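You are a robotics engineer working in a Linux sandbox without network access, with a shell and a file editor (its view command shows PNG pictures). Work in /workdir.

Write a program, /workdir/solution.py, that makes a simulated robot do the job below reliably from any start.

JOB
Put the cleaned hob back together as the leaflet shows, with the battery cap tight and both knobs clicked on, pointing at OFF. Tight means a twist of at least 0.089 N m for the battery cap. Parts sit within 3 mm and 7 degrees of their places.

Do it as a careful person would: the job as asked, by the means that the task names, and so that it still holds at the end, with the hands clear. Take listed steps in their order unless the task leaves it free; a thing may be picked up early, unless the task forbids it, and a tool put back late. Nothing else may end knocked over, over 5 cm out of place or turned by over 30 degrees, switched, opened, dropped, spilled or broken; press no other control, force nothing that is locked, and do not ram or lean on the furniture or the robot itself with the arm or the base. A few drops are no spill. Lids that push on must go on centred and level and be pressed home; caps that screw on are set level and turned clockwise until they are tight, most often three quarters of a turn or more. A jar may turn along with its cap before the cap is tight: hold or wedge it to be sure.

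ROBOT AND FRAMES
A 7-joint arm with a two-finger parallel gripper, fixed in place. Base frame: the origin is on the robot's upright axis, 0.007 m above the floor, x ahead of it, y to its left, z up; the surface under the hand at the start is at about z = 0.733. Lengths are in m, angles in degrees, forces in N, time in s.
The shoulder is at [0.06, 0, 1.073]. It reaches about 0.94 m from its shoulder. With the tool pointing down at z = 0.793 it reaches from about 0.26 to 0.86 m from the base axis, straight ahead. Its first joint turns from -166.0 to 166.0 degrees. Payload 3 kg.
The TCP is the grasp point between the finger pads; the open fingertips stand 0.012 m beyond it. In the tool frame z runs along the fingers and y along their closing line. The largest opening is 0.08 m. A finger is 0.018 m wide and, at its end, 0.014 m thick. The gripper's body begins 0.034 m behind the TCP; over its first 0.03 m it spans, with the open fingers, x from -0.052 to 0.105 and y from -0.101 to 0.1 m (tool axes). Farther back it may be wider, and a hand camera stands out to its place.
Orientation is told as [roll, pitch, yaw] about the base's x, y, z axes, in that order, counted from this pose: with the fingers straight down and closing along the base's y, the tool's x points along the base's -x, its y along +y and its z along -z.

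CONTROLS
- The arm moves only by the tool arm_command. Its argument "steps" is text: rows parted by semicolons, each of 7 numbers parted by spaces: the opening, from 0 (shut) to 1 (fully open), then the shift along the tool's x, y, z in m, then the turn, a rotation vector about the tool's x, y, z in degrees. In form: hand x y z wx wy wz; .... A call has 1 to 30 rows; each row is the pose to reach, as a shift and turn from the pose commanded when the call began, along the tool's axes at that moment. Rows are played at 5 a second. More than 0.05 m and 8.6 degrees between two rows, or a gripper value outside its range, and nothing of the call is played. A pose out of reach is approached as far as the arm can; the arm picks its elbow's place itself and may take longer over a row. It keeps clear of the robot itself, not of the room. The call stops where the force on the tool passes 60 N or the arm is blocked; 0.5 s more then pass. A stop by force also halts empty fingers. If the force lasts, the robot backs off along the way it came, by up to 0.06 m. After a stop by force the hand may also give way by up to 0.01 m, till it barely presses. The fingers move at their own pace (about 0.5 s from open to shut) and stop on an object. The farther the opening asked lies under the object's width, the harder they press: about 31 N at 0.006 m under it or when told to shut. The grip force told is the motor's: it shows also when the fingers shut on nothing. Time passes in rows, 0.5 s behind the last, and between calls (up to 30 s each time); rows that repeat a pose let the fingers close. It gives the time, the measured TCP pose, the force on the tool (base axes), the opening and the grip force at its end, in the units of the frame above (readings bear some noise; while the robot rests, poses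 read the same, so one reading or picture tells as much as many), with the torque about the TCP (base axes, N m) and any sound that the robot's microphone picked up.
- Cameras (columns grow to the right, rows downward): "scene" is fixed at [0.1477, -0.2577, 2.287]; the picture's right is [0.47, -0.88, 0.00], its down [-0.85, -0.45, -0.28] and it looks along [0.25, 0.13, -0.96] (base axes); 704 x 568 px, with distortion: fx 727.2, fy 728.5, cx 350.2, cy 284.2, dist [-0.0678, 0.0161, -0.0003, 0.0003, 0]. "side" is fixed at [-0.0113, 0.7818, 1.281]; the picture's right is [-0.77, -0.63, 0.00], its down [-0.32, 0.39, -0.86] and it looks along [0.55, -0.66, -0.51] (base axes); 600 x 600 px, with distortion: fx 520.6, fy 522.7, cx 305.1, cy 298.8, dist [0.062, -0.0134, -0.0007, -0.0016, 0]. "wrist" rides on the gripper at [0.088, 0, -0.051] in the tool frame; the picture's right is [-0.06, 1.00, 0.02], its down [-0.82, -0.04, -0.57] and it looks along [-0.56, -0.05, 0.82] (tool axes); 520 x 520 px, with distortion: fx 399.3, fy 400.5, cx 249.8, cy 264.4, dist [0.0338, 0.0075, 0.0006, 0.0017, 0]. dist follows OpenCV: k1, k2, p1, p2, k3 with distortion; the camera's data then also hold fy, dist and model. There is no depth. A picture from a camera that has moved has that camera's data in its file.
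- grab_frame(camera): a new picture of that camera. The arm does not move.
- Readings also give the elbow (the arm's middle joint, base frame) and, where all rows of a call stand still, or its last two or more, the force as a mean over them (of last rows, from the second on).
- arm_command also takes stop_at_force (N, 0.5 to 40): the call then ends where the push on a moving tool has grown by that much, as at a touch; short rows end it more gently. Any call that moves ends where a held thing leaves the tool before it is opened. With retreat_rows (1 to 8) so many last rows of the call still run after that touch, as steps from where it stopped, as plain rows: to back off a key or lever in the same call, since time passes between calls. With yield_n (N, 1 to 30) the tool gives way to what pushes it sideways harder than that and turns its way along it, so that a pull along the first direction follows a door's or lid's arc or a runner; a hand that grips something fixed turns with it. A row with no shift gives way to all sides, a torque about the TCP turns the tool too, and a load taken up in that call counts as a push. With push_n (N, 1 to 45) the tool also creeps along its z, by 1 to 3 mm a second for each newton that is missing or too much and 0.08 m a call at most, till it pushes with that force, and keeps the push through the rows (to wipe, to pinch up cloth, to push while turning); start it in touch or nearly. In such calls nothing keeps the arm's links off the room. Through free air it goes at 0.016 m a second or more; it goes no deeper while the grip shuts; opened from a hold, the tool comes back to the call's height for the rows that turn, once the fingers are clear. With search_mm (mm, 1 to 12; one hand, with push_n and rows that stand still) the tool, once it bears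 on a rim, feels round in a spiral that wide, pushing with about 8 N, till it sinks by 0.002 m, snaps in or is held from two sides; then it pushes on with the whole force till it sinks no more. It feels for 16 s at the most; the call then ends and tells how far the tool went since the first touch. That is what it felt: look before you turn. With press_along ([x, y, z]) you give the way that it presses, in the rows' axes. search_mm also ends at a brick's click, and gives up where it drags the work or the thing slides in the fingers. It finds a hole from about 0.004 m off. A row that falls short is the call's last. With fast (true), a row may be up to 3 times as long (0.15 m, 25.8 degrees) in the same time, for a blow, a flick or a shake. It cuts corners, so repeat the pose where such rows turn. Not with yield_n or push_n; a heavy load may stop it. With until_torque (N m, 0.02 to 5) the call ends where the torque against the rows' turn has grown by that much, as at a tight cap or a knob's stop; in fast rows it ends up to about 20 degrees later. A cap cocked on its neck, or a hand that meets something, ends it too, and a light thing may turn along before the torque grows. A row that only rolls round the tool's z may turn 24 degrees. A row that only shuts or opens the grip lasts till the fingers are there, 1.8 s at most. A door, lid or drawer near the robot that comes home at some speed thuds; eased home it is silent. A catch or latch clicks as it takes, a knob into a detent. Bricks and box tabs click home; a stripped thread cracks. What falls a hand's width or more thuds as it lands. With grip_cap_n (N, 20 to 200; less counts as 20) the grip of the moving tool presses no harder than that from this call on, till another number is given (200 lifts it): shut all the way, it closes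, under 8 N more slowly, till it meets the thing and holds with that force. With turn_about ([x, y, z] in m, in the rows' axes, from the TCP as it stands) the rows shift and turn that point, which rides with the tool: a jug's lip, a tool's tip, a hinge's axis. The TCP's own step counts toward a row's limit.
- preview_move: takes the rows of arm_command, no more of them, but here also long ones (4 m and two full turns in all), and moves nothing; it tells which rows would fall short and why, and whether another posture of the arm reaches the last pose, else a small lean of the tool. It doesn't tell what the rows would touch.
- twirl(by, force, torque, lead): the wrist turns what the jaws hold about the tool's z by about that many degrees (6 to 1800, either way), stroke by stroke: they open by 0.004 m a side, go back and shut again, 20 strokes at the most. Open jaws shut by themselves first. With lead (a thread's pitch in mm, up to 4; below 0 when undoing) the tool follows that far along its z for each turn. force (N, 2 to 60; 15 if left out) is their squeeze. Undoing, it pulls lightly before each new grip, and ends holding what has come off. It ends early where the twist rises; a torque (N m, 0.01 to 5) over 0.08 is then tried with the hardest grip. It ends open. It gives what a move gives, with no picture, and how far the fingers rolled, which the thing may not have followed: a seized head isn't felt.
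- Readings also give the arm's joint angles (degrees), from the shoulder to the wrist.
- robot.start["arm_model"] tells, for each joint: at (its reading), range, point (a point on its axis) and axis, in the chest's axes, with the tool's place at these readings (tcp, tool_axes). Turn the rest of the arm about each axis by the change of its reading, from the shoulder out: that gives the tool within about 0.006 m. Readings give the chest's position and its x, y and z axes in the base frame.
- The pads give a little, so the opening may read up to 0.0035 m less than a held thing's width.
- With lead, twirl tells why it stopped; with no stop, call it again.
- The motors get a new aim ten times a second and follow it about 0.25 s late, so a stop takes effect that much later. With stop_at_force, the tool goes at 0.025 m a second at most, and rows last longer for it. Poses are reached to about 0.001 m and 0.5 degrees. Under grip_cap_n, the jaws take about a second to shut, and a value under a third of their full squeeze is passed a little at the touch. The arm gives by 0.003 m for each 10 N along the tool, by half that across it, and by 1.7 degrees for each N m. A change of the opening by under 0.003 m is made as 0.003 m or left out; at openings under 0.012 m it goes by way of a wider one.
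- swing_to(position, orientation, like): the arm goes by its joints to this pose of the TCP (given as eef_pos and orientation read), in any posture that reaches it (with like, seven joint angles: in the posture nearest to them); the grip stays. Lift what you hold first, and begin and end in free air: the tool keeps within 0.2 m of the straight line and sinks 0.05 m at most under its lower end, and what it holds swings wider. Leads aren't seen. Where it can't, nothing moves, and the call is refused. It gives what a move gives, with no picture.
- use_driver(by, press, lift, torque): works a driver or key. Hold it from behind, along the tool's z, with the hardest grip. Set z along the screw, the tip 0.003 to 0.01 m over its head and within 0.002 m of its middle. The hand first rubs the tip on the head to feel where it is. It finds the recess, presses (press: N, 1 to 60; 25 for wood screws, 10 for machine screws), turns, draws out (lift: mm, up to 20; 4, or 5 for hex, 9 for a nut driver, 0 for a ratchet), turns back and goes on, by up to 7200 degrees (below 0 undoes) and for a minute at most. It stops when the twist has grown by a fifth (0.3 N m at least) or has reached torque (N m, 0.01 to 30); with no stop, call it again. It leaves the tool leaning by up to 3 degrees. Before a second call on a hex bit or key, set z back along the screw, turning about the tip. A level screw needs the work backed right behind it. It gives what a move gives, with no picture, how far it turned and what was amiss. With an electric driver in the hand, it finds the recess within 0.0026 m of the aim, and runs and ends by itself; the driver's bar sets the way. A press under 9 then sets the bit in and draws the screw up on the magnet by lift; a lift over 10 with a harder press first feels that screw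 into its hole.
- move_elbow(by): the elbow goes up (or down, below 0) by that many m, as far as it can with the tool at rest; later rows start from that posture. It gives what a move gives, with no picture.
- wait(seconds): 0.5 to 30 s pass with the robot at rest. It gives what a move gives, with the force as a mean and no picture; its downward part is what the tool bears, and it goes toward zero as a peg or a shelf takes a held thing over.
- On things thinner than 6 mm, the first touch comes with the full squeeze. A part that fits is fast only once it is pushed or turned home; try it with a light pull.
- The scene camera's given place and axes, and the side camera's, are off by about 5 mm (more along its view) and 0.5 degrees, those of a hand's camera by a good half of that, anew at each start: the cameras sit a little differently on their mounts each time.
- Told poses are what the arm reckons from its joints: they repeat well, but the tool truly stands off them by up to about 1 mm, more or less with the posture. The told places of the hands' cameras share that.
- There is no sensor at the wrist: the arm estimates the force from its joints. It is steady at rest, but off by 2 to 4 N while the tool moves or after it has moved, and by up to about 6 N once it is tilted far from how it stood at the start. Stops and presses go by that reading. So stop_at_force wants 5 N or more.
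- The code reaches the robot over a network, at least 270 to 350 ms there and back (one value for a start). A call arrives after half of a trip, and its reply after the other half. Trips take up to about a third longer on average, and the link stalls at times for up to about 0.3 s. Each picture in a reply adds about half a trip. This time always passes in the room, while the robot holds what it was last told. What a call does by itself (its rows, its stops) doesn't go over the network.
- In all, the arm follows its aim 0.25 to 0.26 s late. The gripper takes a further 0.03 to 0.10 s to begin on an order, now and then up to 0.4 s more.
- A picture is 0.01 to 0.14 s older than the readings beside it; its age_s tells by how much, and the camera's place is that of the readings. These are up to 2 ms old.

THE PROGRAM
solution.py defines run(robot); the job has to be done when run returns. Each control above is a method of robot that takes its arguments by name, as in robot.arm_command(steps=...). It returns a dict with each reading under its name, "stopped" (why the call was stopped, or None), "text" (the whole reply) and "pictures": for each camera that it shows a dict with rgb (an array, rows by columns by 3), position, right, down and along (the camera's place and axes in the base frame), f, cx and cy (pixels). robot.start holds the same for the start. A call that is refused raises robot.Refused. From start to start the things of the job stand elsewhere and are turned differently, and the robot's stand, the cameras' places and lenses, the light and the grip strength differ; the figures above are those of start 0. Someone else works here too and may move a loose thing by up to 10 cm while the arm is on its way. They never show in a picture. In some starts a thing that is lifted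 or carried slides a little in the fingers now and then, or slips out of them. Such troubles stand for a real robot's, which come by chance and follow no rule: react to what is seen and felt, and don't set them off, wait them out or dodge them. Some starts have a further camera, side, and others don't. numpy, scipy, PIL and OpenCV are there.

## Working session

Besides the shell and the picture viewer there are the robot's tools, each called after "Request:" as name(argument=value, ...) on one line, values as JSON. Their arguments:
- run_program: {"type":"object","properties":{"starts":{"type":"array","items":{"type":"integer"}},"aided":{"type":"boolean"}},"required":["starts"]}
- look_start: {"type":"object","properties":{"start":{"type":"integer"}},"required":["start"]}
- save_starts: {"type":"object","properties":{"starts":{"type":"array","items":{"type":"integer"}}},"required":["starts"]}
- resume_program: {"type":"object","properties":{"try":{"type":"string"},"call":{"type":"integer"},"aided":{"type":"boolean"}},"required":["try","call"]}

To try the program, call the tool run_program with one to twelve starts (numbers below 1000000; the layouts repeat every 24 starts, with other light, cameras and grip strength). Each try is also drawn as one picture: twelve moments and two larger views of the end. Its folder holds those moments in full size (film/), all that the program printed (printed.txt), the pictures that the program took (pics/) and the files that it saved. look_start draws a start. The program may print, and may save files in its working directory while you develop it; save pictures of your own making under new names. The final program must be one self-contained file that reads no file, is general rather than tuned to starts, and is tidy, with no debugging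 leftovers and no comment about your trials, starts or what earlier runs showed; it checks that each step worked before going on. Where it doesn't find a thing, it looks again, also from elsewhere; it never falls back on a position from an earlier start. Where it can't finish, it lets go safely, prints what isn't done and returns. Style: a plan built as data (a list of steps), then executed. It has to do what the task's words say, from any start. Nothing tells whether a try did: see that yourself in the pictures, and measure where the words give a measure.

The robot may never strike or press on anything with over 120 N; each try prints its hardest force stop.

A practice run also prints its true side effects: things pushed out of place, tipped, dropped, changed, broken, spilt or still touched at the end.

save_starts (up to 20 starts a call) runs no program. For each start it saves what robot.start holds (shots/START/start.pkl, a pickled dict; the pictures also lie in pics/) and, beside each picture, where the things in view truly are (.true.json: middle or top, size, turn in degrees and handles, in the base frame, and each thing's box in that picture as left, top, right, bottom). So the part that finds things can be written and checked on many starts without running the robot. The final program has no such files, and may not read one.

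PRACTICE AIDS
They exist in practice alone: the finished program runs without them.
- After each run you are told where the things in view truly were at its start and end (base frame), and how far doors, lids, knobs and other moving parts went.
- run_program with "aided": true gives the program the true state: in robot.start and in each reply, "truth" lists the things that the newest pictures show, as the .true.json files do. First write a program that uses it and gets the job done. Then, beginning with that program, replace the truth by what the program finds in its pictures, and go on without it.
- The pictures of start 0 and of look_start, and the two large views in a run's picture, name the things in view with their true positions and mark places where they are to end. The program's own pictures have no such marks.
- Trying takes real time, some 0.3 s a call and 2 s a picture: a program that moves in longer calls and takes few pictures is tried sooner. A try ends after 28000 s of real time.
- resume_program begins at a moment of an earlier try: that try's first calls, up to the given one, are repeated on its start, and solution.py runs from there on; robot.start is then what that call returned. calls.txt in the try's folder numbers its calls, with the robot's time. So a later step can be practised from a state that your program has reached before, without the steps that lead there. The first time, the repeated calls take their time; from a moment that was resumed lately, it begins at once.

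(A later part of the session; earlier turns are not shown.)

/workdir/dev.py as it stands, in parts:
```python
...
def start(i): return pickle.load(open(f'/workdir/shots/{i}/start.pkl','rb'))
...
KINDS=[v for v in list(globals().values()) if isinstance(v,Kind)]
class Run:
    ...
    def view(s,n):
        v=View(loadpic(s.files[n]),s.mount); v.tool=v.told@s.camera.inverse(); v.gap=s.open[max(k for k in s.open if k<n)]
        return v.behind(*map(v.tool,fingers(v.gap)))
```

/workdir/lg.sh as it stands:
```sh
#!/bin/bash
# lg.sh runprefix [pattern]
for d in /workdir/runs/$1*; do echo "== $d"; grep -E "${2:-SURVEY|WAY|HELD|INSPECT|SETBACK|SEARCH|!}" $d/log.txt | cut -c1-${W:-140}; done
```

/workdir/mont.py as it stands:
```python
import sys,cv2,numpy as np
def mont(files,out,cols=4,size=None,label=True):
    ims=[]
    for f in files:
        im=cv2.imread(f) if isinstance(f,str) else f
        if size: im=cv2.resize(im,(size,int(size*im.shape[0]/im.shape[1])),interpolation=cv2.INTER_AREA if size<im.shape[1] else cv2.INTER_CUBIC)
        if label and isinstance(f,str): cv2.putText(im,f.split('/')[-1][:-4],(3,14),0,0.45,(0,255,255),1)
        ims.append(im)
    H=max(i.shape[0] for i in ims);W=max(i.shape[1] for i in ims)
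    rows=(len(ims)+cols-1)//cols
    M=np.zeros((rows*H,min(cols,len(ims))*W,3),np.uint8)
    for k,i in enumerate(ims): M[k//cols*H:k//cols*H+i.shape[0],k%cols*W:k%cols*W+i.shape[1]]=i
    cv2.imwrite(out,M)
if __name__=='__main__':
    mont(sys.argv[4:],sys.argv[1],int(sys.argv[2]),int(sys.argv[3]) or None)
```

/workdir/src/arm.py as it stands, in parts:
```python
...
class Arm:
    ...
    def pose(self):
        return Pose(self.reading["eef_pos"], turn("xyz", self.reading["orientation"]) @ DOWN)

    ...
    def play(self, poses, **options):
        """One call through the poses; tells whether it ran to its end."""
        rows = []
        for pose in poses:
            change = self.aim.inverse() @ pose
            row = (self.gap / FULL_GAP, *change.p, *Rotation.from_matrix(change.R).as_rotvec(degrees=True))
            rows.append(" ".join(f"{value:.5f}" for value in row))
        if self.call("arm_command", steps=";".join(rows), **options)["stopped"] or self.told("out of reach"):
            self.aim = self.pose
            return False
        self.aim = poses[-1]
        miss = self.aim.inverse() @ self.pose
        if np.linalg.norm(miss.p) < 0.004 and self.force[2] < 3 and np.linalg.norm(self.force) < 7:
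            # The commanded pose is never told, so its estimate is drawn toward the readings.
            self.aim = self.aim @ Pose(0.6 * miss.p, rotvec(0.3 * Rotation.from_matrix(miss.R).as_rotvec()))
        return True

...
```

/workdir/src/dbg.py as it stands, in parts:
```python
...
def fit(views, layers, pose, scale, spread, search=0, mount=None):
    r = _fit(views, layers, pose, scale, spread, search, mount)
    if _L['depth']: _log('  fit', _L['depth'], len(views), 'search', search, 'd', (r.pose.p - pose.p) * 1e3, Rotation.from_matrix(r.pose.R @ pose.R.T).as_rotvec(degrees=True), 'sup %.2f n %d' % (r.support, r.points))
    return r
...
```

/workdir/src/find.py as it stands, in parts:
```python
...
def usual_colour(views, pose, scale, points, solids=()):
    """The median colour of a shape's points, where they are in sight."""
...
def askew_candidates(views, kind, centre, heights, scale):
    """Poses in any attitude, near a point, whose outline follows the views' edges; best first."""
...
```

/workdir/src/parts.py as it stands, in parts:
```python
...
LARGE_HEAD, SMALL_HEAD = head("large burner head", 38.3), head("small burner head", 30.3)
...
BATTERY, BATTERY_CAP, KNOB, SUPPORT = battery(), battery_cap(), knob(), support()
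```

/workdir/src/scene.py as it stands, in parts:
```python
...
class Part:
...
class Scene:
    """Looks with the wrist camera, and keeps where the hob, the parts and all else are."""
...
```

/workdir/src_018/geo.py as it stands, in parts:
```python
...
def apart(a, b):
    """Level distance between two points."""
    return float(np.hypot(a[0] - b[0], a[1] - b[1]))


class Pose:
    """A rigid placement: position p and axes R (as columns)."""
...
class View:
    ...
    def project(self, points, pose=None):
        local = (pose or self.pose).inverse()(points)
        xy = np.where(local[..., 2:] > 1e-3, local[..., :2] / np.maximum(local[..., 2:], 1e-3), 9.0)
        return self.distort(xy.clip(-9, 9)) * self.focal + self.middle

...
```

Request:
run_program(starts=[120,122,124,5])

```text
start 120: the program crashed; ended at 1674 s after 568 calls; force stops 0; side effects: none; picture: runs/019_start120/film.png
truly, at the start (base frame, m): demonstration hob middle [0.466, -0.042, 0.779], turned -80.0 degrees; wide-holed drip bowl middle [0.595, 0.273, 0.74], turned -55.0 degrees; large burner head middle [0.803, 0.366, 0.742], turned 24.0 degrees; large flame ring middle [0.594, 0.41, 0.739], turned 96.0 degrees; large burner cap middle [0.667, -0.604, 0.74], turned 71.0 degrees; pan support middle [0.364, 0.266, 0.761], turned -87.0 degrees; narrow-holed drip bowl middle [0.594, -0.41, 0.74], turned -70.0 degrees; small burner head middle [0.758, -0.34, 0.742], turned 58.0 degrees; small flame ring middle [0.708, 0.136, 0.739], turned 131.0 degrees; small burner cap middle [0.761, -0.406, 0.74], turned -43.0 degrees; pan support middle [0.392, -0.379, 0.761], turned -87.0 degrees; spark battery middle [0.375, -0.53, 0.757], turned 95.0 degrees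; gas knob middle [0.308, 0.47, 0.746], turned -35.0 degrees; gas knob middle [0.495, 0.45, 0.746], turned -23.0 degrees; battery cap middle [0.489, -0.537, 0.745], turned 7.0 degrees
truly, at the end (base frame, m): demonstration hob middle [0.466, -0.042, 0.779], turned -80.0 degrees; wide-holed drip bowl middle [0.595, 0.273, 0.74], turned -55.0 degrees; large burner head middle [0.803, 0.366, 0.742], turned 24.0 degrees; large flame ring middle [0.594, 0.41, 0.739], turned 96.0 degrees; large burner cap middle [0.667, -0.604, 0.74], turned 71.0 degrees; pan support middle [0.364, 0.266, 0.761], turned -87.0 degrees; narrow-holed drip bowl middle [0.594, -0.41, 0.74], turned -70.0 degrees; small burner head middle [0.703, 0.037, 0.742], turned -65.0 degrees; small flame ring middle [0.708, 0.136, 0.739], turned 131.0 degrees; small burner cap middle [0.761, -0.406, 0.74], turned -43.0 degrees; pan support middle [0.392, -0.379, 0.761], turned -87.0 degrees; spark battery middle [0.442, 0.573, 0.74], turned 55.0 degrees; gas knob middle [0.349, 0.037, 0.815], turned -83.0 degrees; gas knob middle [0.499, 0.52, 0.746], turned -65.0 degrees; battery cap middle [0.312, 0.361, 0.747], turned -98.0 degrees; hob leaflet middle [0.904, -0.007, 0.863], turned -90.0 degrees
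Setback: the battery is not in sight.
Setback: the battery is not in sight.
Setback: the battery is not in sight.
Setback: the battery is not in sight.
battery False
Setback: the battery cap is no longer where it was.
Setback: the hand can't get at the battery cap.
Setback: the hand can't get at the battery cap.
Setback: the hand can't get at the battery cap.
battery cap False
Setback: the arm stopped: out of reach.
knob True
Traceback (most recent call last):
  File "solution.py", line 1717, in run
    part = f.scene.loose(kind)[0]
           ~~~~~~~~~~~~~~~~~~~^^^
IndexError: list index out of range

start 122: the program ran to its end; ended at 731 s after 295 calls; force stops 2, the hardest at 69 N; side effects: none; picture: runs/019_start122/film.png
truly, at the start (base frame, m): demonstration hob middle [0.547, 0.019, 0.787], turned -1.0 degrees; wide-holed drip bowl middle [0.6, -0.365, 0.747], turned -103.0 degrees; large burner head middle [0.724, 0.571, 0.749], turned -2.0 degrees; large flame ring middle [0.837, -0.392, 0.746], turned 161.0 degrees; large burner cap middle [0.723, -0.197, 0.747], turned 96.0 degrees; pan support middle [0.386, 0.347, 0.768], turned -110.0 degrees; narrow-holed drip bowl middle [0.577, 0.25, 0.747], turned -61.0 degrees; small burner head middle [0.623, 0.448, 0.749], turned -70.0 degrees; small flame ring middle [0.722, 0.361, 0.746], turned 3.0 degrees; small burner cap middle [0.524, 0.567, 0.747], turned -81.0 degrees; pan support middle [0.428, -0.38, 0.768], turned 84.0 degrees; spark battery middle [0.411, -0.539, 0.764], turned 145.0 degrees; gas knob middle [0.529, 0.448, 0.753], turned 89.0 degrees; gas knob middle [0.541, -0.559, 0.753], turned 125.0 degrees; battery cap middle [0.683, -0.534, 0.752], turned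 142.0 degrees
truly, at the end (base frame, m): demonstration hob middle [0.546, 0.017, 0.787], turned 0.0 degrees; wide-holed drip bowl middle [0.597, -0.363, 0.747], turned -101.0 degrees; large burner head middle [0.724, 0.571, 0.749], turned -2.0 degrees; large flame ring middle [0.837, -0.392, 0.746], turned 161.0 degrees; large burner cap middle [0.723, -0.197, 0.747], turned 96.0 degrees; pan support middle [0.386, 0.347, 0.768], turned -110.0 degrees; narrow-holed drip bowl middle [0.577, 0.25, 0.747], turned -61.0 degrees; small burner head middle [0.623, 0.448, 0.749], turned -70.0 degrees; small flame ring middle [0.722, 0.361, 0.746], turned 3.0 degrees; small burner cap middle [0.524, 0.567, 0.747], turned -81.0 degrees; pan support middle [0.431, -0.381, 0.768], turned 84.0 degrees; spark battery middle [0.546, -0.088, 0.803], turned 172.0 degrees; gas knob middle [0.529, 0.448, 0.753], turned 89.0 degrees; gas knob middle [0.445, -0.088, 0.823], turned 4.0 degrees; battery cap middle [0.546, -0.087, 0.825], turned 83.0 degrees
battery True
Setback: the arm stopped: out of reach.
Setback: the battery cap is no longer where it was.
battery cap True
knob True
topple the arm stopped: stopped in row 13: the force on the tool passed its limit at 60 N (the readings are from after the stop); the commanded pose is now the measured one

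start 124: the program ran to its end; ended at 1128 s after 466 calls; force stops 0; side effects: none; picture: runs/019_start124/film.png
truly, at the start (base frame, m): demonstration hob middle [0.45, 0.089, 0.776], turned -88.0 degrees; wide-holed drip bowl middle [0.581, 0.46, 0.738], turned 78.0 degrees; large burner head middle [0.63, 0.629, 0.74], turned 9.0 degrees; large flame ring middle [0.741, 0.403, 0.737], turned 109.0 degrees; large burner cap middle [0.639, -0.061, 0.738], turned 68.0 degrees; pan support middle [0.385, 0.422, 0.759], turned -106.0 degrees; narrow-holed drip bowl middle [0.736, -0.226, 0.738], turned -96.0 degrees; small burner head middle [0.709, 0.583, 0.74], turned 122.0 degrees; small flame ring middle [0.65, 0.118, 0.737], turned -169.0 degrees; small burner cap middle [0.62, -0.32, 0.738], turned 168.0 degrees; pan support middle [0.441, -0.333, 0.759], turned -159.0 degrees; spark battery middle [0.482, -0.448, 0.755], turned 34.0 degrees; gas knob middle [0.376, 0.607, 0.743], turned -72.0 degrees; gas knob middle [0.675, -0.415, 0.743], turned 76.0 degrees; battery cap middle [0.488, 0.584, 0.742], turned 27.0 degrees
truly, at the end (base frame, m): demonstration hob middle [0.45, 0.089, 0.776], turned -88.0 degrees; wide-holed drip bowl middle [0.581, 0.46, 0.738], turned 78.0 degrees; large burner head middle [0.63, 0.629, 0.74], turned 9.0 degrees; large flame ring middle [0.741, 0.403, 0.737], turned 109.0 degrees; large burner cap middle [0.639, -0.061, 0.738], turned 68.0 degrees; pan support middle [0.385, 0.422, 0.759], turned -106.0 degrees; narrow-holed drip bowl middle [0.736, -0.226, 0.738], turned -96.0 degrees; small burner head middle [0.711, 0.584, 0.74], turned 122.0 degrees; small flame ring middle [0.65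, 0.118, 0.737], turned -169.0 degrees; small burner cap middle [0.62, -0.32, 0.738], turned 168.0 degrees; pan support middle [0.441, -0.333, 0.759], turned -159.0 degrees; spark battery middle [0.398, -0.095, 0.803], turned 14.0 degrees; gas knob middle [0.365, -0.076, 0.809], turned 29.0 degrees; gas knob middle [0.345, 0.183, 0.812], turned -90.0 degrees; battery cap middle [0.349, 0.085, 0.813], turned 1.0 degrees
Setback: the arm stopped: out of reach.
Setback: the battery is no longer where it was.
Setback: the hand can't get at the battery.
Setback: the hand can't get at the battery.
battery False
Setback: the fingers met something beside the battery cap.
battery cap True
Setback: the arm stopped: out of reach.
Setback: the knob is no longer where it was.
Setback: the hand can't get at the knob.
knob True
topple the arm stopped: out of reach

start 5: the program crashed; ended at 977 s after 406 calls; force stops 0; side effects: none; picture: runs/019_start5/film.png
truly, at the start (base frame, m): demonstration hob middle [0.485, 0.046, 0.792], turned -90.0 degrees; wide-holed drip bowl middle [0.612, 0.382, 0.753], turned -101.0 degrees; large burner head middle [0.723, 0.545, 0.755], turned -40.0 degrees; large flame ring middle [0.719, 0.216, 0.752], turned -24.0 degrees; large burner cap middle [0.688, 0.11, 0.753], turned 140.0 degrees; pan support middle [0.42, 0.434, 0.774], turned -96.0 degrees; narrow-holed drip bowl middle [0.542, -0.375, 0.753], turned -95.0 degrees; small burner head middle [0.773, 0.335, 0.755], turned -113.0 degrees; small flame ring middle [0.708, -0.164, 0.752], turned 117.0 degrees; small burner cap middle [0.65, -0.431, 0.753], turned -150.0 degrees; pan support middle [0.348, -0.294, 0.774], turned -96.0 degrees; spark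 battery middle [0.478, -0.46, 0.77], turned 117.0 degrees; gas knob middle [0.56, -0.532, 0.759], turned -172.0 degrees; gas knob middle [0.546, 0.577, 0.759], turned -24.0 degrees; battery cap middle [0.375, 0.587, 0.758], turned -29.0 degrees
truly, at the end (base frame, m): demonstration hob middle [0.485, 0.046, 0.792], turned -90.0 degrees; wide-holed drip bowl middle [0.612, 0.382, 0.753], turned -101.0 degrees; large burner head middle [0.723, 0.545, 0.755], turned -40.0 degrees; large flame ring middle [0.719, 0.216, 0.752], turned -24.0 degrees; large burner cap middle [0.688, 0.11, 0.753], turned 140.0 degrees; pan support middle [0.42, 0.434, 0.774], turned -96.0 degrees; narrow-holed drip bowl middle [0.542, -0.375, 0.753], turned -95.0 degrees; small burner head middle [0.773, 0.335, 0.755], turned -113.0 degrees; small flame ring middle [0.708, -0.164, 0.752], turned 117.0 degrees; small burner cap middle [0.764, -0.468, 0.767], turned -127.0 degrees; pan support middle [0.348, -0.294, 0.774], turned -96.0 degrees; spark battery middle [0.869, -0.376, 0.753], turned -96.0 degrees; gas knob middle [0.742, -0.392, 0.763], turned -18.0 degrees; gas knob middle [0.383, 0.145, 0.828], turned -93.0 degrees; battery cap middle [0.871, -0.337, 0.761], turned 12.0 degrees; brass polish tin middle [0.922, -0.338, 0.8], turned -105.0 degrees
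Setback: the hand can't get at the battery.
Setback: the hand can't get at the battery.
Setback: the hand can't get at the battery.
Setback: the hand can't get at the battery.
battery False
Setback: the hand can't get at the battery cap.
Setback: the hand can't get at the battery cap.
Setback: the hand can't get at the battery cap.
Setback: the hand can't get at the battery cap.
battery cap False
knob True
Traceback (most recent call last):
  File "solution.py", line 1717, in run
    part = f.scene.loose(kind)[0]
           ~~~~~~~~~~~~~~~~~~~^^^
IndexError: list index out of range
```

```bash
cd /workdir && W=150 ./lg.sh 019 "TOPPLE|WAY|SETBACK|SEARCH|out of reach|limit" | grep -v "search_near battery \[\]" | uniq -f1 | sed 's/ cpu [0-9.]*//' | head -100
```

```text
== /workdir/runs/019_start120
[52] WAY battery [ 375.3 -532.2  733.1] cost 0 width 14 lean 0>0 twist 44->42 slack 180 [ 168. -100.    0.]
[65] TOPPLE battery [438.  562.  768.1] 45.0 109.12378292562992
[88] SEARCH search_seat battery []
[152] SEARCH search_all battery []
[152] SETBACK in seat the battery is not in sight
[164] SEARCH search_seat battery []
[248] SEARCH search_all battery []
[248] SETBACK in seat the battery is not in sight
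[260] SEARCH search_seat battery []
[345] SEARCH search_all battery []
[345] SETBACK in seat the battery is not in sight
[357] SEARCH search_seat battery []
[411] SEARCH search_all battery []
[411] SETBACK in seat the battery is not in sight
[413] WAY battery cap [ 489.6 -539.3  733.1] cost 0 width 30 lean 0>0 twist 46->46 slack 106 [-168. -100.    0.]
[427] TOPPLE battery cap [438.  562.  773.1] 68.0 109.12378292562992
[440] SEARCH search_near battery cap [([311.0, 361.0, 733.0], 0)]
[440] WAY battery cap [311.1 361.4 733.1] cost 63 width 30 lean 10>10 twist 40->41 slack 234 [   0.  -108.     7.8]
[454] SEARCH search_near battery cap [([302.0, 363.0, 748.0], 91)]
[454] SETBACK in pinch the battery cap is no longer where it was
[456] WAY none battery cap [301.6 363.4 747.6] 91
[466] SEARCH search_near battery cap [([302.0, 364.0, 748.0], 91)]
[466] SETBACK in carry the hand can't get at the battery cap
[468] WAY none battery cap [301.6 363.6 747.7] 91
[478] SEARCH search_near battery cap [([302.0, 363.0, 748.0], 92)]
[478] SETBACK in carry the hand can't get at the battery cap
[480] WAY none battery cap [301.6 363.5 747.6] 92
[490] SEARCH search_near battery cap [([301.0, 364.0, 748.0], 91)]
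[490] SETBACK in carry the hand can't get at the battery cap
[492] WAY knob [495.3 450.  733.1] cost 1 width 33 lean 0>0 twist 112->81 slack 170 [-168. -100.    0.]
[504] TOPPLE knob [466.  544.  816.9] 95.0 157.4420528321452
[517] SEARCH search_near knob [([308.0, 471.0, 733.0], 0), ([500.0, 521.0, 733.0], 0)]
[517] WAY knob [308.5 470.6 733.1] cost 1 width 33 lean 0>0 twist 83->93 slack 261 [-105.  -108.     3.3]
[539]   ! ['out of reach, approached as far as the arm can: row 14 (row 14: the ar']
[539] SETBACK in inspect the arm stopped: out of reach
[541] WAY small burner head [ 758.8 -341.9  733.1] cost 1 width 61 lean 0>0 twist 115->-18 slack 19 [ 168. -100.    0.]
[554] TOPPLE small burner head [704.    4.  918.2] 112.0 104.0
[568] SEARCH search_near small burner head []
== /workdir/runs/019_start122
[52] WAY battery [ 410.7 -539.2  740.5] cost 0 width 14 lean 0>0 twist 47->48 slack 157 [-168. -100.    0.]
[64] TOPPLE battery [ 570.  -210.   775.5] 45.0 88.81441324469807
[77] SEARCH search_near battery [([580.0, -187.0, 747.0], 88)]
[77] WAY battery [ 579.9 -186.9  746.8] cost 33 width 14 lean 40>48 twist -88->44 slack 213 [-168. -100.    0.]
[97]   ! ['out of reach, approached as far as the arm can: row 5 (row 5: joint 6,']
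[106] SEARCH search_near battery [([383.0, -75.0, 808.0], 0)]
[106] WAY battery [382.9 -75.2 808.1] cost 0 width 14 lean 0>0 twist 48->44 slack 84 [   0. -108.  -12.]
[128] WAY battery cap [ 682.7 -534.1  740.5] cost 10 width 30 lean 15>15 twist 146->43 slack 16 [-168. -100.    0.]
[143] TOPPLE battery cap [ 570.  -210.   826.3] 83.0 88.81441324469807
[156] SEARCH search_near battery cap [([532.0, -289.0, 763.0], 179)]
[156] WAY battery cap [ 531.9 -288.8  763.3] cost 98 width 30 lean 30>59 twist 112->44 slack 261 [-178.  -105.8   17.1]
[169]   ! ['out of reach, approached as far as the arm can: row 3 (row 3: the arm ']
[169] SETBACK in carry the arm stopped: out of reach
[171]   ! ['out of reach, approached as far as the arm can: row 1 (row 1: the arm ']
[175] WAY battery cap [ 532.4 -287.6  760.8] cost 124 width 30 lean 40>49 twist 51->74 slack 140 [-173.6 -110.1   15.4]
[176]   ! ['out of reach, approached as far as the arm can: row 1 (row 1: the arm ']
[177]   ! ['stopped: the force on the tool passed its limit at 69 N (the readings ']
[189] SEARCH search_near battery cap [([421.0, -146.0, 741.0], 0)]
[189] SETBACK in pinch the battery cap is no longer where it was
[191] WAY battery cap [ 420.7 -146.3  740.5] cost 25 width 30 lean 25>25 twist -73->19 slack 194 [   0.  -108.     7.8]
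[215] WAY knob [ 540.4 -559.5  740.5] cost 2 width 33 lean 0>0 twist 175->14 slack 62 [-168. -100.    0.]
[231] TOPPLE knob [ 570.  -210.   852.7] 95.0 88.0
[244] SEARCH search_near knob [([529.0, 448.0, 741.0], 0), ([516.0, -287.0, 741.0], 0)]
[244] WAY knob [ 515.8 -287.2  740.5] cost 24 width 36 lean 0>0 twist -76->43 slack 255 [-105.  -108.     3.3]
[267] WAY small burner cap [523.2 566.9 740.5] cost 0 width 43 lean 0>0 twist 44->42 slack 66 [ 168. -100.    0.]
[282]   ! ['the wrist leant on something, up to 17 N', 'stopped in row 13: the force on the tool passed its limit at 60 N (the']
== /workdir/runs/019_start124
[52] WAY battery [ 482.5 -447.9  731.2] cost 0 width 14 lean 0>0 twist 17->46 slack 183 [ 168. -100.    0.]
[64] TOPPLE battery [686.  262.  766.2] 45.0 107.8702924812944
[81] SEARCH search_near battery [([675.0, 290.0, 737.0], 89)]
[81] WAY battery [674.9 290.3 737.2] cost 40 width 14 lean 30>59 twist -88->47 slack 100 [ 168. -100.    0.]
[95]   ! ['out of reach, approached as far as the arm can: row 1 (row 1: joint 4 ']
[95] SETBACK in carry the arm stopped: out of reach
[97]   ! ['out of reach, approached as far as the arm can: row 1 (row 1: joint 4 ']
[102] WAY battery [674.4 290.1 737.3] cost 67 width 14 lean 50>40 twist -87->77 slack 76 [ 168. -100.    0.]
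[103]   ! ['out of reach, approached as far as the arm can: row 6 (row 6: joint 6,']
[116] SETBACK in pinch the battery is no longer where it was
[130] SEARCH search_seat battery []
[169] SEARCH search_all battery [([810.0, 310.0, 731.0], 0)]
[169] WAY none battery [810.  310.3 731.2] 0
[178] SEARCH search_near battery [([803.0, 251.0, 736.0], 92)]
[178] SETBACK in carry the hand can't get at the battery
[180] WAY none battery [802.8 251.4 736.4] 92
[191] SEARCH search_near battery [([823.0, 161.0, 781.0], 77)]
[191] SETBACK in carry the hand can't get at the battery
[193] WAY battery cap [488.2 582.9 731.2] cost 0 width 30 lean 0>0 twist 46->47 slack 73 [-168. -100.    0.]
[207] TOPPLE battery cap [686.  262.  773.1] 68.0 107.8702924812944
[224] SEARCH search_near battery cap [([689.0, 257.0, 753.0], 180)]
[224] WAY battery cap [689.1 256.6 753.1] cost 54 width 30 lean 40>50 twist -102->46 slack 120 [ 173.9 -110.    15.9]
[269]   ! ['out of reach, approached as far as the arm can: row 4 (row 4: joint 6,']
[280] SEARCH search_near battery cap [([350.0, -80.0, 810.0], 90)]
[280] WAY battery cap [350.3 -79.6 810.5] cost 28 width 30 lean 40>30 twist 47->46 slack 184 [ 170.  -103.4    5.1]
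[299]   ! ['out of reach, approached as far as the arm can: row 3 (row 3: joint 6,']
[310] SEARCH search_near battery cap [([358.0, -74.0, 797.0], 0)]
[310] WAY battery cap [358.4 -73.8 796.8] cost 11 width 30 lean 0>0 twist 49->46 slack 66 [   0.  -108.     7.8]
[319] SETBACK in pinch the fingers met something beside the battery cap
[321] WAY battery cap [358.3 -73.8 796. ] cost 11 width 30 lean 0>0 twist 19->46 slack 66 [   0.  -108.     7.8]
[343] WAY knob [375.7 606.3 731.2] cost 3 width 33 lean 0>0 twist 45->52 slack 113 [-168. -100.    0.]
[356] TOPPLE knob [686.  260.  848.5] 95.0 108.0
[373] SEARCH search_near knob [([676.0, -415.0, 731.0], 0), ([684.0, 303.0, 749.0], 126)]
```

```bash
cd /workdir && python3 - <<'E'
from dev import *
m=start(0)['arm_model']; print({k:v for k,v in m.items() if k!='joints'})
for j in m['joints']: print(j)
E
grep -E "^\[(9[3-8]|16[89]|17[0-7])\] +\." runs/019_start122/log.txt | sed 's/arm_command//; s/M [-0-9.]* //' | cut -c1-170;  grep -E "^\[(9[4-7]|10[2-4]|26[6-9])\] +\." runs/019_start124/log.txt | sed 's/arm_command//; s/M [-0-9.]* //' | cut -c1-170; grep -E "^\[(53[6-9])\] +\." runs/019_start120/log.txt | sed 's/arm_command//; s/M [-0-9.]* //' | cut -c1-170; sed -n '169p;97p' runs/019_start122/calls.txt | cut -c1-300
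```

```text
[93]    .  {'stop_at_force': 7} 209.5 [0.3752, -0.0795, 0.8411] [-0.1, -48.4, 29.5] F [-4.1, -0.9, 1.8] o 0.0123 J [-35, -3, 9, 169, 112, 42, -162]
[94]    .   210.8 [0.3752, -0.0795, 0.8411] [-0.1, -48.4, 29.5] F [-4.2, -0.9, 2.0] o 0.0194 J [-35, -3, 9, 169, 112, 42, -162]
[95]    .   212.7 [0.3747, -0.0793, 0.8661] [-0.1, -48.3, 29.5] F [-4.8, -0.2, -0.4] o 0.0194 J [-34, -10, 9, 171, 108, 41, -155]
[96]    .   216.4 [0.3745, -0.0798, 0.9311] [-0.1, -48.2, 29.5] F [-4.7, -1.9, -0.8] o 0.0194 J [46, -60, -71, 164, 117, -18, -181]
[97]    .   218.7 [0.3754, -0.0785, 1.0689] [-0.2, -48.3, 29.4] F [-2.9, -1.5, 0.3] o 0.0801 J [39, -58, -54, 149, 157, -33, -208]
[98]    . swing_to  226.7 [0.5076, -0.0506, 1.1102] [0.1, 12.2, -102.9] F [0.4, 0.4, 1.1] o 0.0801 J [-18, -19, 6, 133, 16, 66, 84]
[168]    .   401.4 [0.4141, -0.1154, 0.854] [-15.8, -40.9, 46.5] F [-3.7, -1.5, -0.3] o 0.0279 J [-86, 26, 34, 165, -62, -32, -36]
[169]    .   402.9 [0.3951, -0.0985, 0.8628] [-11.1, -49.8, 40.8] F [-3.4, -0.5, 1.3] o 0.0279 J [-100, 34, 40, 168, -67, -33, -38]
[170]    . wait {'seconds': 1} 404.7 [0.3951, -0.0986, 0.8627] [-11.1, -49.8, 40.8] F [-3.5, -0.5, 1.4] o 0.0279 J [-100, 34, 40, 168, -67, -33, -38]
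[171]    .   405.8 [0.3951, -0.0986, 0.8627] [-11.1, -49.8, 40.8] F [-3.6, -0.5, 1.3] o 0.0279 J [-100, 34, 40, 168, -67, -33, -38]
[172]    .  {'stop_at_force': 7} 410.1 [0.3951, -0.0992, 0.8254] [-11.0, -49.9, 40.7] F [-3.2, -1.5, 2.5] o 0.0279 J [-98, 43, 37, 168, -55, -33, -54]
[173]    .   411.6 [0.395, -0.0994, 0.8258] [-11.0, -49.9, 40.7] F [-3.5, -1.8, 1.9] o 0.0348 J [-98, 43, 37, 168, -56, -32, -54]
[174]    .   413.6 [0.3948, -0.0987, 0.8505] [-11.1, -49.8, 40.8] F [-3.5, -0.6, -0.6] o 0.035 J [-99, 37, 38, 168, -63, -33, -43]
[175]    .   414.7 [0.3948, -0.0986, 0.8612] [-10.9, -49.9, 40.5] F [-3.8, -1.1, 1.1] o 0.035 J [-100, 34, 40, 168, -66, -33, -39]
[176]    .   416.7 [0.3948, -0.0985, 0.8611] [-10.9, -49.9, 40.6] F [-4.0, -1.1, 1.1] o 0.0801 J [-100, 34, 40, 168, -66, -33, -39]
[177]    . swing_to  418.7 [0.4006, -0.1467, 0.8231] [-0.7, -35.1, 27.5] F [-5.7, -7.6, 14.2] o 0.0796 J [-93, 29, 36, 159, -74, -19, -16]
[94]    .   217.0 [0.3629, -0.0674, 0.8805] [10.8, -55.9, 20.9] F [2.7, 0.8, -0.6] o 0.0125 J [21, -22, -56, 174, 96, 34, -154]
[95]    .   218.0 [0.3615, -0.0688, 0.8823] [8.9, -56.3, 23.1] F [1.1, 1.6, 0.5] o 0.0125 J [32, -34, -70, 174, 92, 22, -156]
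[96]    . wait {'seconds': 1} 219.9 [0.3616, -0.0689, 0.8825] [8.9, -56.4, 23.1] F [1.3, 1.8, 0.4] o 0.0125 J [32, -34, -70, 174, 92, 22, -156]
[97]    .   220.9 [0.3616, -0.0686, 0.8832] [8.9, -56.3, 23.0] F [0.8, 1.9, 0.5] o 0.0125 J [35, -39, -74, 174, 89, 16, -155]
[102]    .   232.6 [0.3609, -0.069, 0.918] [8.7, -56.2, 23.1] F [-0.6, 2.1, -0.6] o 0.0191 J [43, -74, -81, 165, 115, -21, -188]
[103]    .   234.8 [0.3626, -0.068, 1.083] [8.4, -56.4, 23.0] F [0.2, 1.7, -1.7] o 0.08 J [39, -68, -55, 152, 158, -33, -208]
[104]    . swing_to  242.4 [0.6334, 0.2365, 1.1098] [0.0, 49.9, -65.0] F [-1.1, 0.3, -0.5] o 0.08 J [-24, 22, 40, 96, 35, 80, 69]
[266]    .   596.1 [0.3559, -0.0762, 0.8135] [-0.2, -49.7, 32.4] F [0.4, 0.2, -1.2] o 0.0343 J [-37, 4, 7, 169, 111, 46, -171]
[267]    .   598.0 [0.3554, -0.0763, 0.8389] [-0.2, -49.7, 32.4] F [0.2, 0.9, -1.0] o 0.0343 J [-37, -4, 7, 171, 108, 45, -164]
[268]    .   602.1 [0.3548, -0.0764, 0.9031] [0.1, -49.5, 32.2] F [0.1, 1.9, -3.1] o 0.0343 J [45, -65, -78, 166, 114, -19, -187]
[269]    .   604.0 [0.356, -0.0757, 1.0404] [0.1, -49.4, 32.2] F [0.5, 1.0, -1.7] o 0.08 J [39, -64, -57, 154, 151, -33, -208]
[536]    .   1603.2 [0.3485, 0.0365, 0.9144] [0.0, 0.1, 99.6] F [0.4, 1.1, -1.9] o 0.0376 J [40, -36, -43, 173, -38, 42, -67]
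[537]    .   1604.8 [0.3486, 0.0366, 0.9143] [0.1, 0.1, 99.6] F [0.5, 1.0, -1.9] o 0.0794 J [40, -36, -43, 173, -38, 42, -67]
[539]    .   1609.1 [0.3316, 0.0213, 0.9013] [0.0, -0.2, 27.6] F [0.3, -0.7, -2.2] o 0.0794 J [50, -51, -63, 174, -59, 53, 16]
97 218.7 s arm_command
169 402.9 s arm_commandTraceback (most recent call last):
  File "<stdin>", line 1, in <module>
  File "/workdir/dev.py", line 65, in <module>
    for _f in ('arm','hobmodel','parts','fit','find'): exec(open(f'/workdir/src/{_f}.py').read())
                                                       ~~~~^^^^^^^^^^^^^^^^^^^^^^^^^^^^^^^^^^^^^^
  File "<string>", line 35, in <module>
  File "<string>", line 64, in Kind
NameError: name 'functools' is not defined. Did you forget to import 'functools'?
```

```bash
cd /workdir && sed -i '1s/import copy,/import functools, contextlib, copy,/' dev.py && python3 - <<'E'
from dev import *
s=start(0); m=s['arm_model']; print(type(m), list(s.keys()))
print(json.dumps(m)[:2200])
print(s['text'][:900])
E
```

```text
<class 'dict'> ['stopped', 'text', 't', 'eef_pos', 'orientation', 'contact_force', 'moment', 'opening', 'grasp_force', 'joint angles', 'elbow', 'chest position', 'chest axes', 'pictures', 'arm_model']
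{"at": [-6.73, -18.82, -1.3, 137.23, -0.39, 61.54, -7.82], "range": [[-164.0, 164.0], [-99.0, 99.0], [-164.0, 164.0], [6.0, 174.0], [-164.0, 164.0], [-33.0, 179.0], [-209.0, 119.0]], "point": [[0.06, 0.0, 0.0], [0.06, 0.0, 0.0], [-0.0412, 0.012, 0.2991], [0.0361, 0.0009, 0.3257], [0.4096, -0.0505, 0.2155], [0.4096, -0.0505, 0.2155], [0.4968, -0.0622, 0.1086]], "axis": [[0.0, 0.0, 1.0], [0.1173, 0.9931, 0.0], [-0.3203, 0.0378, 0.9466], [0.1385, 0.9903, 0.0073], [0.8715, -0.1184, -0.4759], [0.1353, 0.9908, 0.0013], [0.001, 0.0012, -1.0]], "slides": [false, false, false, false, false, false, false], "tcp": [0.4969, -0.0621, 0.0086], "tool_axes": [[-1.0, -0.0008, -0.001], [-0.0008, 1.0, 0.0012], [0.001, 0.0012, -1.0]]}
t: 0.0
eef_pos: [0.497, -0.0623, 1.0815]
orientation: [0.1, -0.1, 0.0]
contact_force: [0.0, 0.0, 0.0]
moment: [0.0, 0.0, 0.0]
opening: 0.0801
grasp_force: 0.0
joint angles: [-6.7, -18.8, -1.3, 137.2, -0.4, 61.5, -7.8]
elbow: [0.0359, 0.001, 1.3991]
chest position: [0.0001, 0.0002, 1.0729]
chest axes: [[1.0, -0.0001, 0.0], [0.0001, 1.0, 0.0], [0.0, 0.0, 1.0]]
```

```bash
cd /workdir && W=130 ./lg.sh 019 "askew 4|SEARCH search_near" | awk '/askew/{a=$0} /SEARCH/{print a " | " $4 " " $5} /==/{print}' | sed 's/np.float64//; s/array//; s/  */ /g' | uniq -f3 | head -60; python3 - <<'E'
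from dev import *
ims=[]
for name,n,p in (('019_start120',77,(.442,.573,.74)),('019_start120',568,(.703,.037,.742)),('019_start124',178,(.803,.251,.736)),('019_start124',224,(.689,.257,.745))):
    r=Run(name)
    for k in sorted(k for k in r.files if k<=n+1)[-4:]:
        v=r.view(k); c=v.project(np.array(p)); ims.append(cv2.resize(cv2.getRectSubPix(v.rgb[:,:,::-1].astype(np.uint8),(150,150),tuple(c)),(330,330),interpolation=cv2.INTER_CUBIC))
mont(ims,'v/a.png',4)
E
```

```text
== /workdir/runs/019_start120
[78] askew 4 [438. 562. 799.3] (([498.7, 661.1, 735.2]), 47, (0.22)) | battery []
[136] askew 4 [572.3 139. 799.3] None | battery []
[136] askew 4 [833.9 632.4 799.3] (([873.6, 535. , 753.4]), 62, (0.44)) | battery []
[152] askew 4 [597.8 -20.4 799.3] (([596.6, -2.5, 762.4]), 27, (0.42)) | battery []
[212] askew 4 [566.7 162.6 799.3] None | battery []
[212] askew 4 [855. 514.3 799.3] (([874.2, 550.3, 739.1]), 48, (0.58)) | battery []
[228] askew 4 [568.3 166.8 799.3] None | battery []
[238] askew 4 [596.1 -26.9 799.3] None | battery []
[248] askew 4 [613.8 -56.1 799.3] None | battery []
[308] askew 4 [550.1 605.5 799.3] None | battery []
[318] askew 4 [423. 595.6 799.3] None | battery []
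[328] askew 4 [417.6 595.2 799.3] None | battery []
[328] askew 4 [855. 514.3 799.3] (([874.8, 550.3, 736.5]), 50, (0.61)) | battery []
[345] askew 4 [838.8 56.4 799.3] None | battery []
[396] askew 4 [306.4 172.7 799.3] None | battery []
[411] askew 4 [603. -54.7 799.3] (([600. , -28.9, 768.3]), 26, (0.35)) | battery []
[440] askew 4 [438. 562. 799.3] None | battery cap
[454] askew 4 [311.1 361.4 799.3] (([301.6, 363.4, 747.6]), 91, (0.76)) | battery cap
[466] askew 4 [301.6 363.4 799.3] (([301.6, 363.6, 747.7]), 91, (0.77)) | battery cap
[478] askew 4 [301.6 363.6 799.3] (([301.6, 363.5, 747.6]), 92, (0.76)) | battery cap
[490] askew 4 [301.6 363.5 799.3] (([301.5, 363.6, 747.6]), 91, (0.77)) | battery cap
[517] askew 4 [466. 544. 799.3] (([499.8, 520.6, 733. ]), 1, (0.97)) | knob [([308.0,
[568] askew 4 [704. 4. 799.3] None | small burner
== /workdir/runs/019_start122
[77] askew 4 [ 570. -210. 808.1] (([ 579.9, -186.9, 746.8]), 88, (0.9)) | battery [([580.0,
[106] askew 4 [383.3 -75.4 808.1] (([382.9, -75.2, 807.8]), 0, (0.94)) | battery [([383.0,
[156] askew 4 [ 570. -210. 808.1] (([ 531.9, -288.8, 763.3]), 179, (0.97)) | battery cap
[189] askew 4 [ 532.4 -287.6 808.1] None | battery cap
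[244] askew 4 [ 570. -210. 808.1] (([ 515.8, -287.2, 741. ]), 1, (0.95)) | knob [([529.0,
== /workdir/runs/019_start124
[81] askew 4 [686. 262. 796.8] (([674.9, 290.3, 737.2]), 89, (0.95)) | battery [([675.0,
[116] askew 4 [674.4 290.1 796.8] None | battery []
[178] askew 4 [810. 310.3 796.8] (([802.8, 251.4, 736.4]), 92, (0.61)) | battery [([803.0,
[191] askew 4 [802.8 251.4 796.8] (([823.3, 160.9, 780.7]), 77, (0.6)) | battery [([823.0,
[224] askew 4 [686. 262. 796.8] (([689.1, 256.6, 753.1]), 180, (0.94)) | battery cap
[280] askew 4 [353.1 -77.4 796.8] (([350.3, -79.6, 810.5]), 90, (0.85)) | battery cap
[310] askew 4 [358.9 -73.5 796.8] (([358.4, -73.8, 796.2]), 0, (0.99)) | battery cap
[373] askew 4 [686. 260. 796.8] (([684.1, 303.2, 748.9]), 126, (0.99)) | knob [([676.0,
[407] askew 4 [683.6 303.1 796.8] (([730.3, 401.5, 755.2]), 147, (0.48)) | knob [([676.0,
[419] askew 4 [887.2 118.1 796.8] (([839.6, 172.9, 772.7]), 73, (0.54)) | knob [([676.0,
== /workdir/runs/019_start5
[80] askew 4 [ 678. -278. 812.8] (([ 686.8, -257. , 748.7]), 7, (0.53)) | battery []
[142] askew 4 [ 804.3 -144.4 812.8] (([ 824.5, -166.5, 824.1]), 89, (0.67)) | battery [([824.0,
[153] askew 4 [ 824.5 -166.5 812.8] (([ 825.2, -165. , 823.8]), 90, (0.65)) | battery [([825.0,
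[166] askew 4 [ 825.2 -165. 812.8] (([ 824.8, -167.5, 823.1]), 91, (0.65)) | battery [([825.0,
[179] askew 4 [ 824.8 -167.5 812.8] (([ 828.1, -121.8, 823.3]), 90, (0.65)) | battery [([828.0,
[192] askew 4 [ 828.1 -121.8 812.8] (([ 805.7, -121.4, 760.4]), 90, (0.59)) | battery [([806.0,
[225] askew 4 [ 678. -278. 812.8] None | battery cap
[276] askew 4 [ 847.4 -312.1 812.8] (([ 877.9, -321.1, 760.2]), 89, (0.77)) | battery cap
[353] askew 4 [ 678. -278. 812.8] (([ 607.3, -367.5, 761.8]), 97, (0.28)) | knob [([547.0,
[406] askew 4 [ 678. -278. 812.8] (([ 602.8, -364.3, 764.8]), 50, (0.15)) | small burner
```

View /workdir/v/a.png

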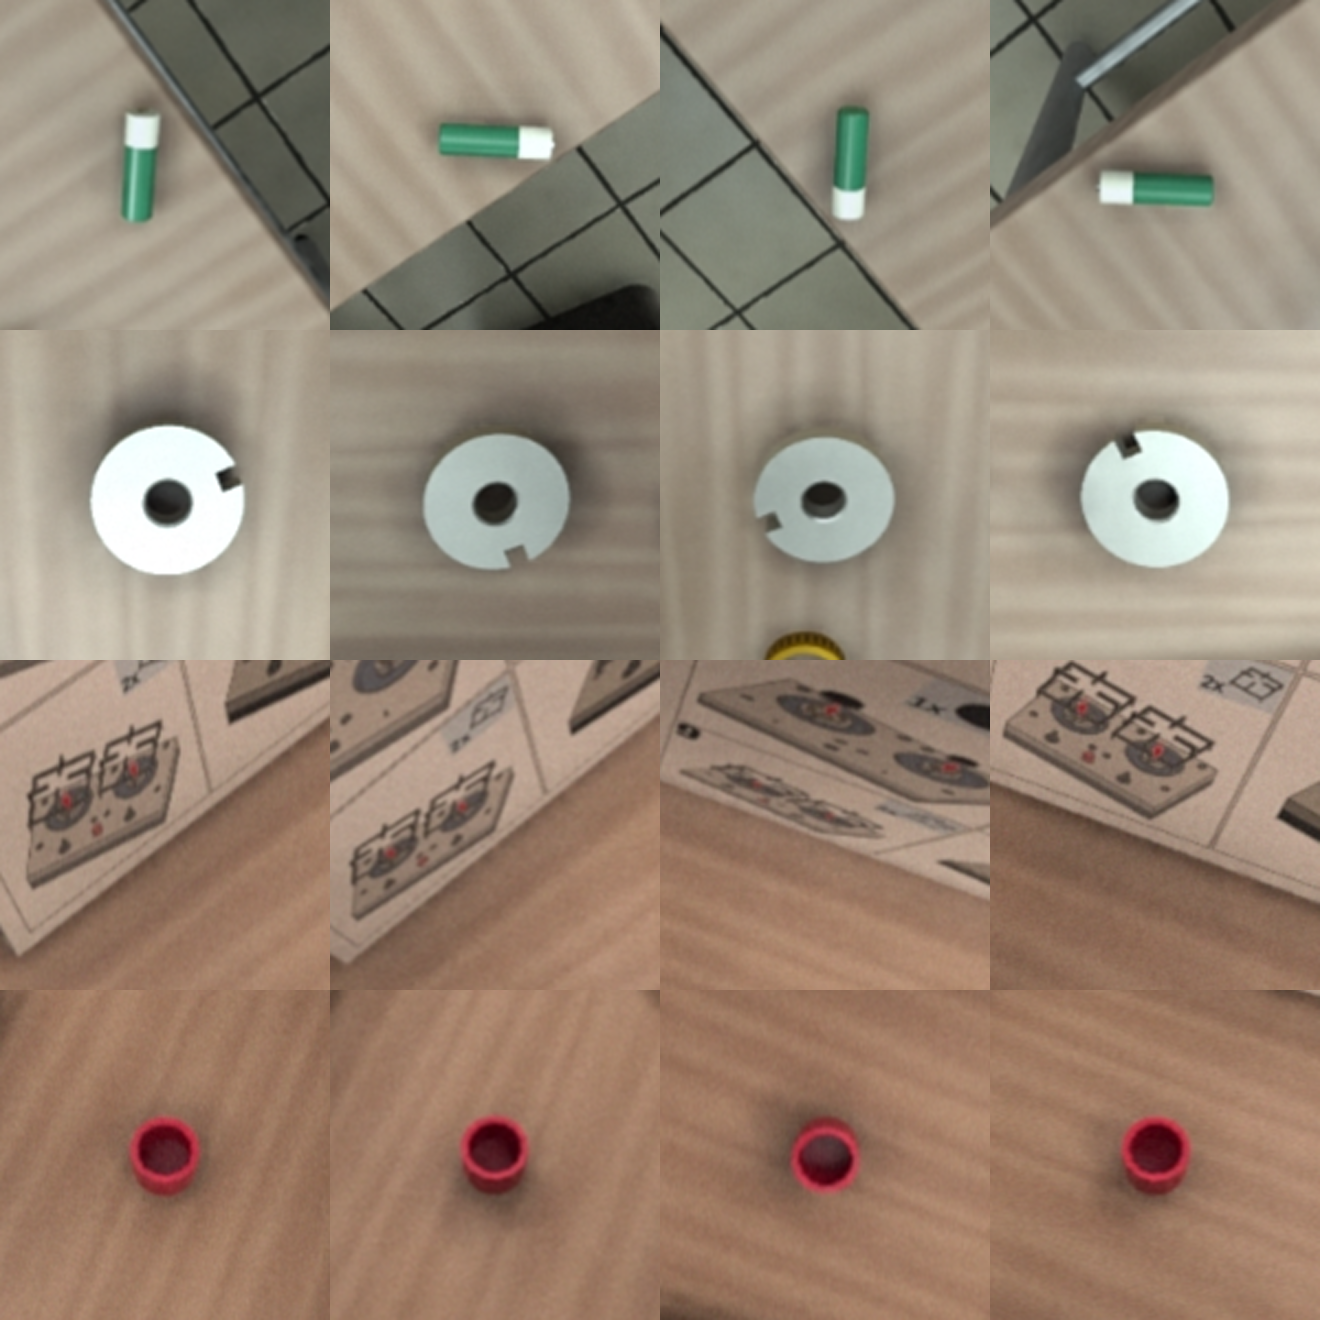

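```bash
cd /workdir && cat >> dev.py <<'E'
exec(open('/workdir/src/scene.py').read())
def scene_of(r,drop=()):
    s=Scene.__new__(Scene); S=r.S; s.hob,s.mount,s.camera=r.hob,r.mount,r.camera
    s.scale,s.white,s.plate,s.table=(S[k] for k in('scale','white','plate','table')); s.heights=S['heights'].astype(np.float32)+np.float32(s.table)
    K={k.name:k for k in KINDS}; s.parts=[Part(K[n],Pose(p,R)) for n,p,R in S['parts']]; s.wanted=collections.Counter(p.kind for p in s.parts)
    s.parts=[p for p in s.parts if p.kind not in drop]; s.last_seen={}
    return s
def last(r,n,k=4): return [r.view(i) for i in sorted(i for i in r.files if i<=n)[-k:]]
def tones(V,kind,pose,s):
    out=[]
    for paint,points in kind.paints:
        c=usual_colour(V,pose,s.scale,points,kind.solids)
        if c is None: out.append(None); continue
        R,G,B=np.log(c/s.white); out.append((paint,round(float(R-G),2),round(float(B-G),2),round(float(G+.223),2)))
    return out
E
cat > t.py <<'E'
from dev import *
np.set_printoptions(precision=1)
for name,n,c,p,kind in (('019_start120',78,(.438,.562),(.442,.573,.74),BATTERY),('019_start120',568,(.704,.004),(.703,.037,.742),SMALL_HEAD),('019_start124',178,(.81,.31),(.803,.251,.736),BATTERY),('019_start124',81,(.686,.262),(.675,.29,.737),BATTERY),('019_start122',77,(.57,-.21),(.58,-.19,.747),BATTERY),('019_start122',106,(.383,-.075),(.383,-.075,.83),BATTERY),('019_start5',153,(.8245,-.1665),(.825,-.165,.824),BATTERY)):
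    r=Run(name); s=scene_of(r,[kind]); V=last(r,n)
    C=askew_candidates(V,kind,np.r_[c,s.plate],np.arange(s.table,s.plate+.06,.004),s.scale)
    print(name,n,kind.name,s.white)
    for i,q in [(i,q) for i,q in enumerate(C) if apart(q(kind.middle*s.scale),p)<.03][:3]:
        f=fit(V,kind.layers[:1],q,s.scale,[4,4,4,10,10,10])
        print('  ',i,f.pose.p*1e3,round(f.pose.tilt),round(f.support,2),tones(V,kind,q,s)[0],tones(V,kind,f.pose,s))
E
python3 t.py
```

```text
019_start120 78 battery [154.7 165.9 160.1]
   0 [417.8 577.1 740.1] 91 0.96 ('green', 0.01, -0.01, 0.58) [('green', 0.01, -0.02, 0.57), ('white', -0.37, -0.29, -0.27)]
   1 [417.8 577.1 739.9] 90 0.96 ('green', 0.01, -0.01, 0.58) [('green', 0.02, -0.01, 0.56), ('white', -0.37, -0.29, -0.26)]
   2 [455.6 550.8 739.6] 90 0.95 ('green', -0.43, -0.18, 0.03) [('green', -0.43, -0.19, -0.01), ('white', 0.05, -0.1, -0.06)]
019_start120 568 small burner head [154.7 165.9 160.1]
   0 [704.   35.4 743.2] 12 0.81 ('grey', -0.01, 0.01, 0.42) [('grey', -0.01, 0.01, 0.42), ('grey', -0.01, 0.01, 0.4)]
   1 [704.   35.4 743.3] 12 0.82 ('grey', -0.01, 0.01, 0.42) [('grey', -0.01, 0.01, 0.42), ('grey', -0.01, 0.01, 0.4)]
   2 [704.9  36.7 744.4] 14 0.71 ('grey', -0.01, 0.01, 0.43) [('grey', -0.01, 0.01, 0.43), ('grey', -0.01, 0.01, 0.4)]
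019_start124 178 battery [237.1 209.4 197.6]
   5 [804.5 252.  729.1] 80 0.55 ('green', 0.02, -0.05, -0.33) [('green', 0.03, -0.05, -0.33), ('white', 0.02, -0.06, -0.14)]
   8 [796.1 259.3 757.7] 119 0.44 ('green', 0.1, -0.1, -0.35) [('green', 0.1, -0.11, -0.36), None]
   9 [802.8 241.2 739.3] 118 0.51 ('green', 0.03, -0.06, -0.28) [('green', 0.03, -0.06, -0.28), None]
019_start124 81 battery [237.1 209.4 197.6]
   0 [694.2 248.9 738.1] 91 0.94 ('green', -0.0, -0.05, 0.1) [('green', -0.01, -0.05, 0.12), ('white', -0.18, -0.31, -0.83)]
   1 [674.9 290.3 737.1] 89 0.94 ('green', -0.39, -0.27, -0.46) [('green', -0.38, -0.27, -0.45), ('white', 0.04, -0.08, -0.23)]
   2 [694.2 248.9 737.7] 90 0.93 ('green', -0.01, -0.03, 0.17) [('green', -0.01, -0.05, 0.15), ('white', -0.18, -0.31, -0.82)]
019_start122 77 battery [201.6 202.7 178.9]
   0 [ 580.  -186.9  747.3] 90 0.89 ('green', -0.49, -0.31, -0.38) [('green', -0.45, -0.33, -0.38), ('white', 0.03, -0.09, -0.19)]
   1 [ 562.9 -230.7  747.8] 91 0.89 ('green', -0.01, -0.02, 0.15) [('green', 0.02, -0.05, 0.11), ('white', -0.2, -0.42, -1.17)]
   2 [ 563.1 -230.5  743.7] 83 0.83 ('green', 0.09, -0.08, -0.1) [('green', -0.0, -0.02, 0.17), ('white', -0.31, -0.27, -0.38)]
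019_start122 106 battery [201.6 202.7 178.9]
   0 [382.9 -75.2 807.8] 0 0.94 ('green', -0.21, -0.16, -0.81) [('green', -0.3, -0.21, -0.85), ('white', -0.02, -0.0, 0.13)]
   1 [370.7 -71.9 787. ] 2 0.39 ('green', 0.0, -0.0, 0.06) [('green', 0.0, -0.01, 0.01), ('white', -0.01, -0.01, 0.16)]
   2 [385.8 -60.  773.2] 22 0.43 ('green', -0.01, -0.0, 0.1) [('green', -0.01, -0.0, 0.09), ('white', -0.53, -0.32, -0.94)]
019_start5 153 battery [199.7 185.1 159.6]
   0 [ 820.2 -151.9  788.5] 38 0.56 ('green', 0.01, 0.0, -0.78) [('green', 0.0, 0.06, -0.86), ('white', 0.06, -0.09, -0.3)]
   2 [ 841.3 -122.4  825.7] 91 0.52 ('green', 0.03, -0.07, 0.22) [('green', 0.02, -0.07, 0.2), ('white', 0.02, -0.06, 0.13)]
   5 [ 805.  -121.6  756.8] 69 0.52 ('green', 0.04, -0.1, -0.19) [('green', 0.04, -0.1, -0.19), ('white', 0.04, -0.11, -0.15)]
```

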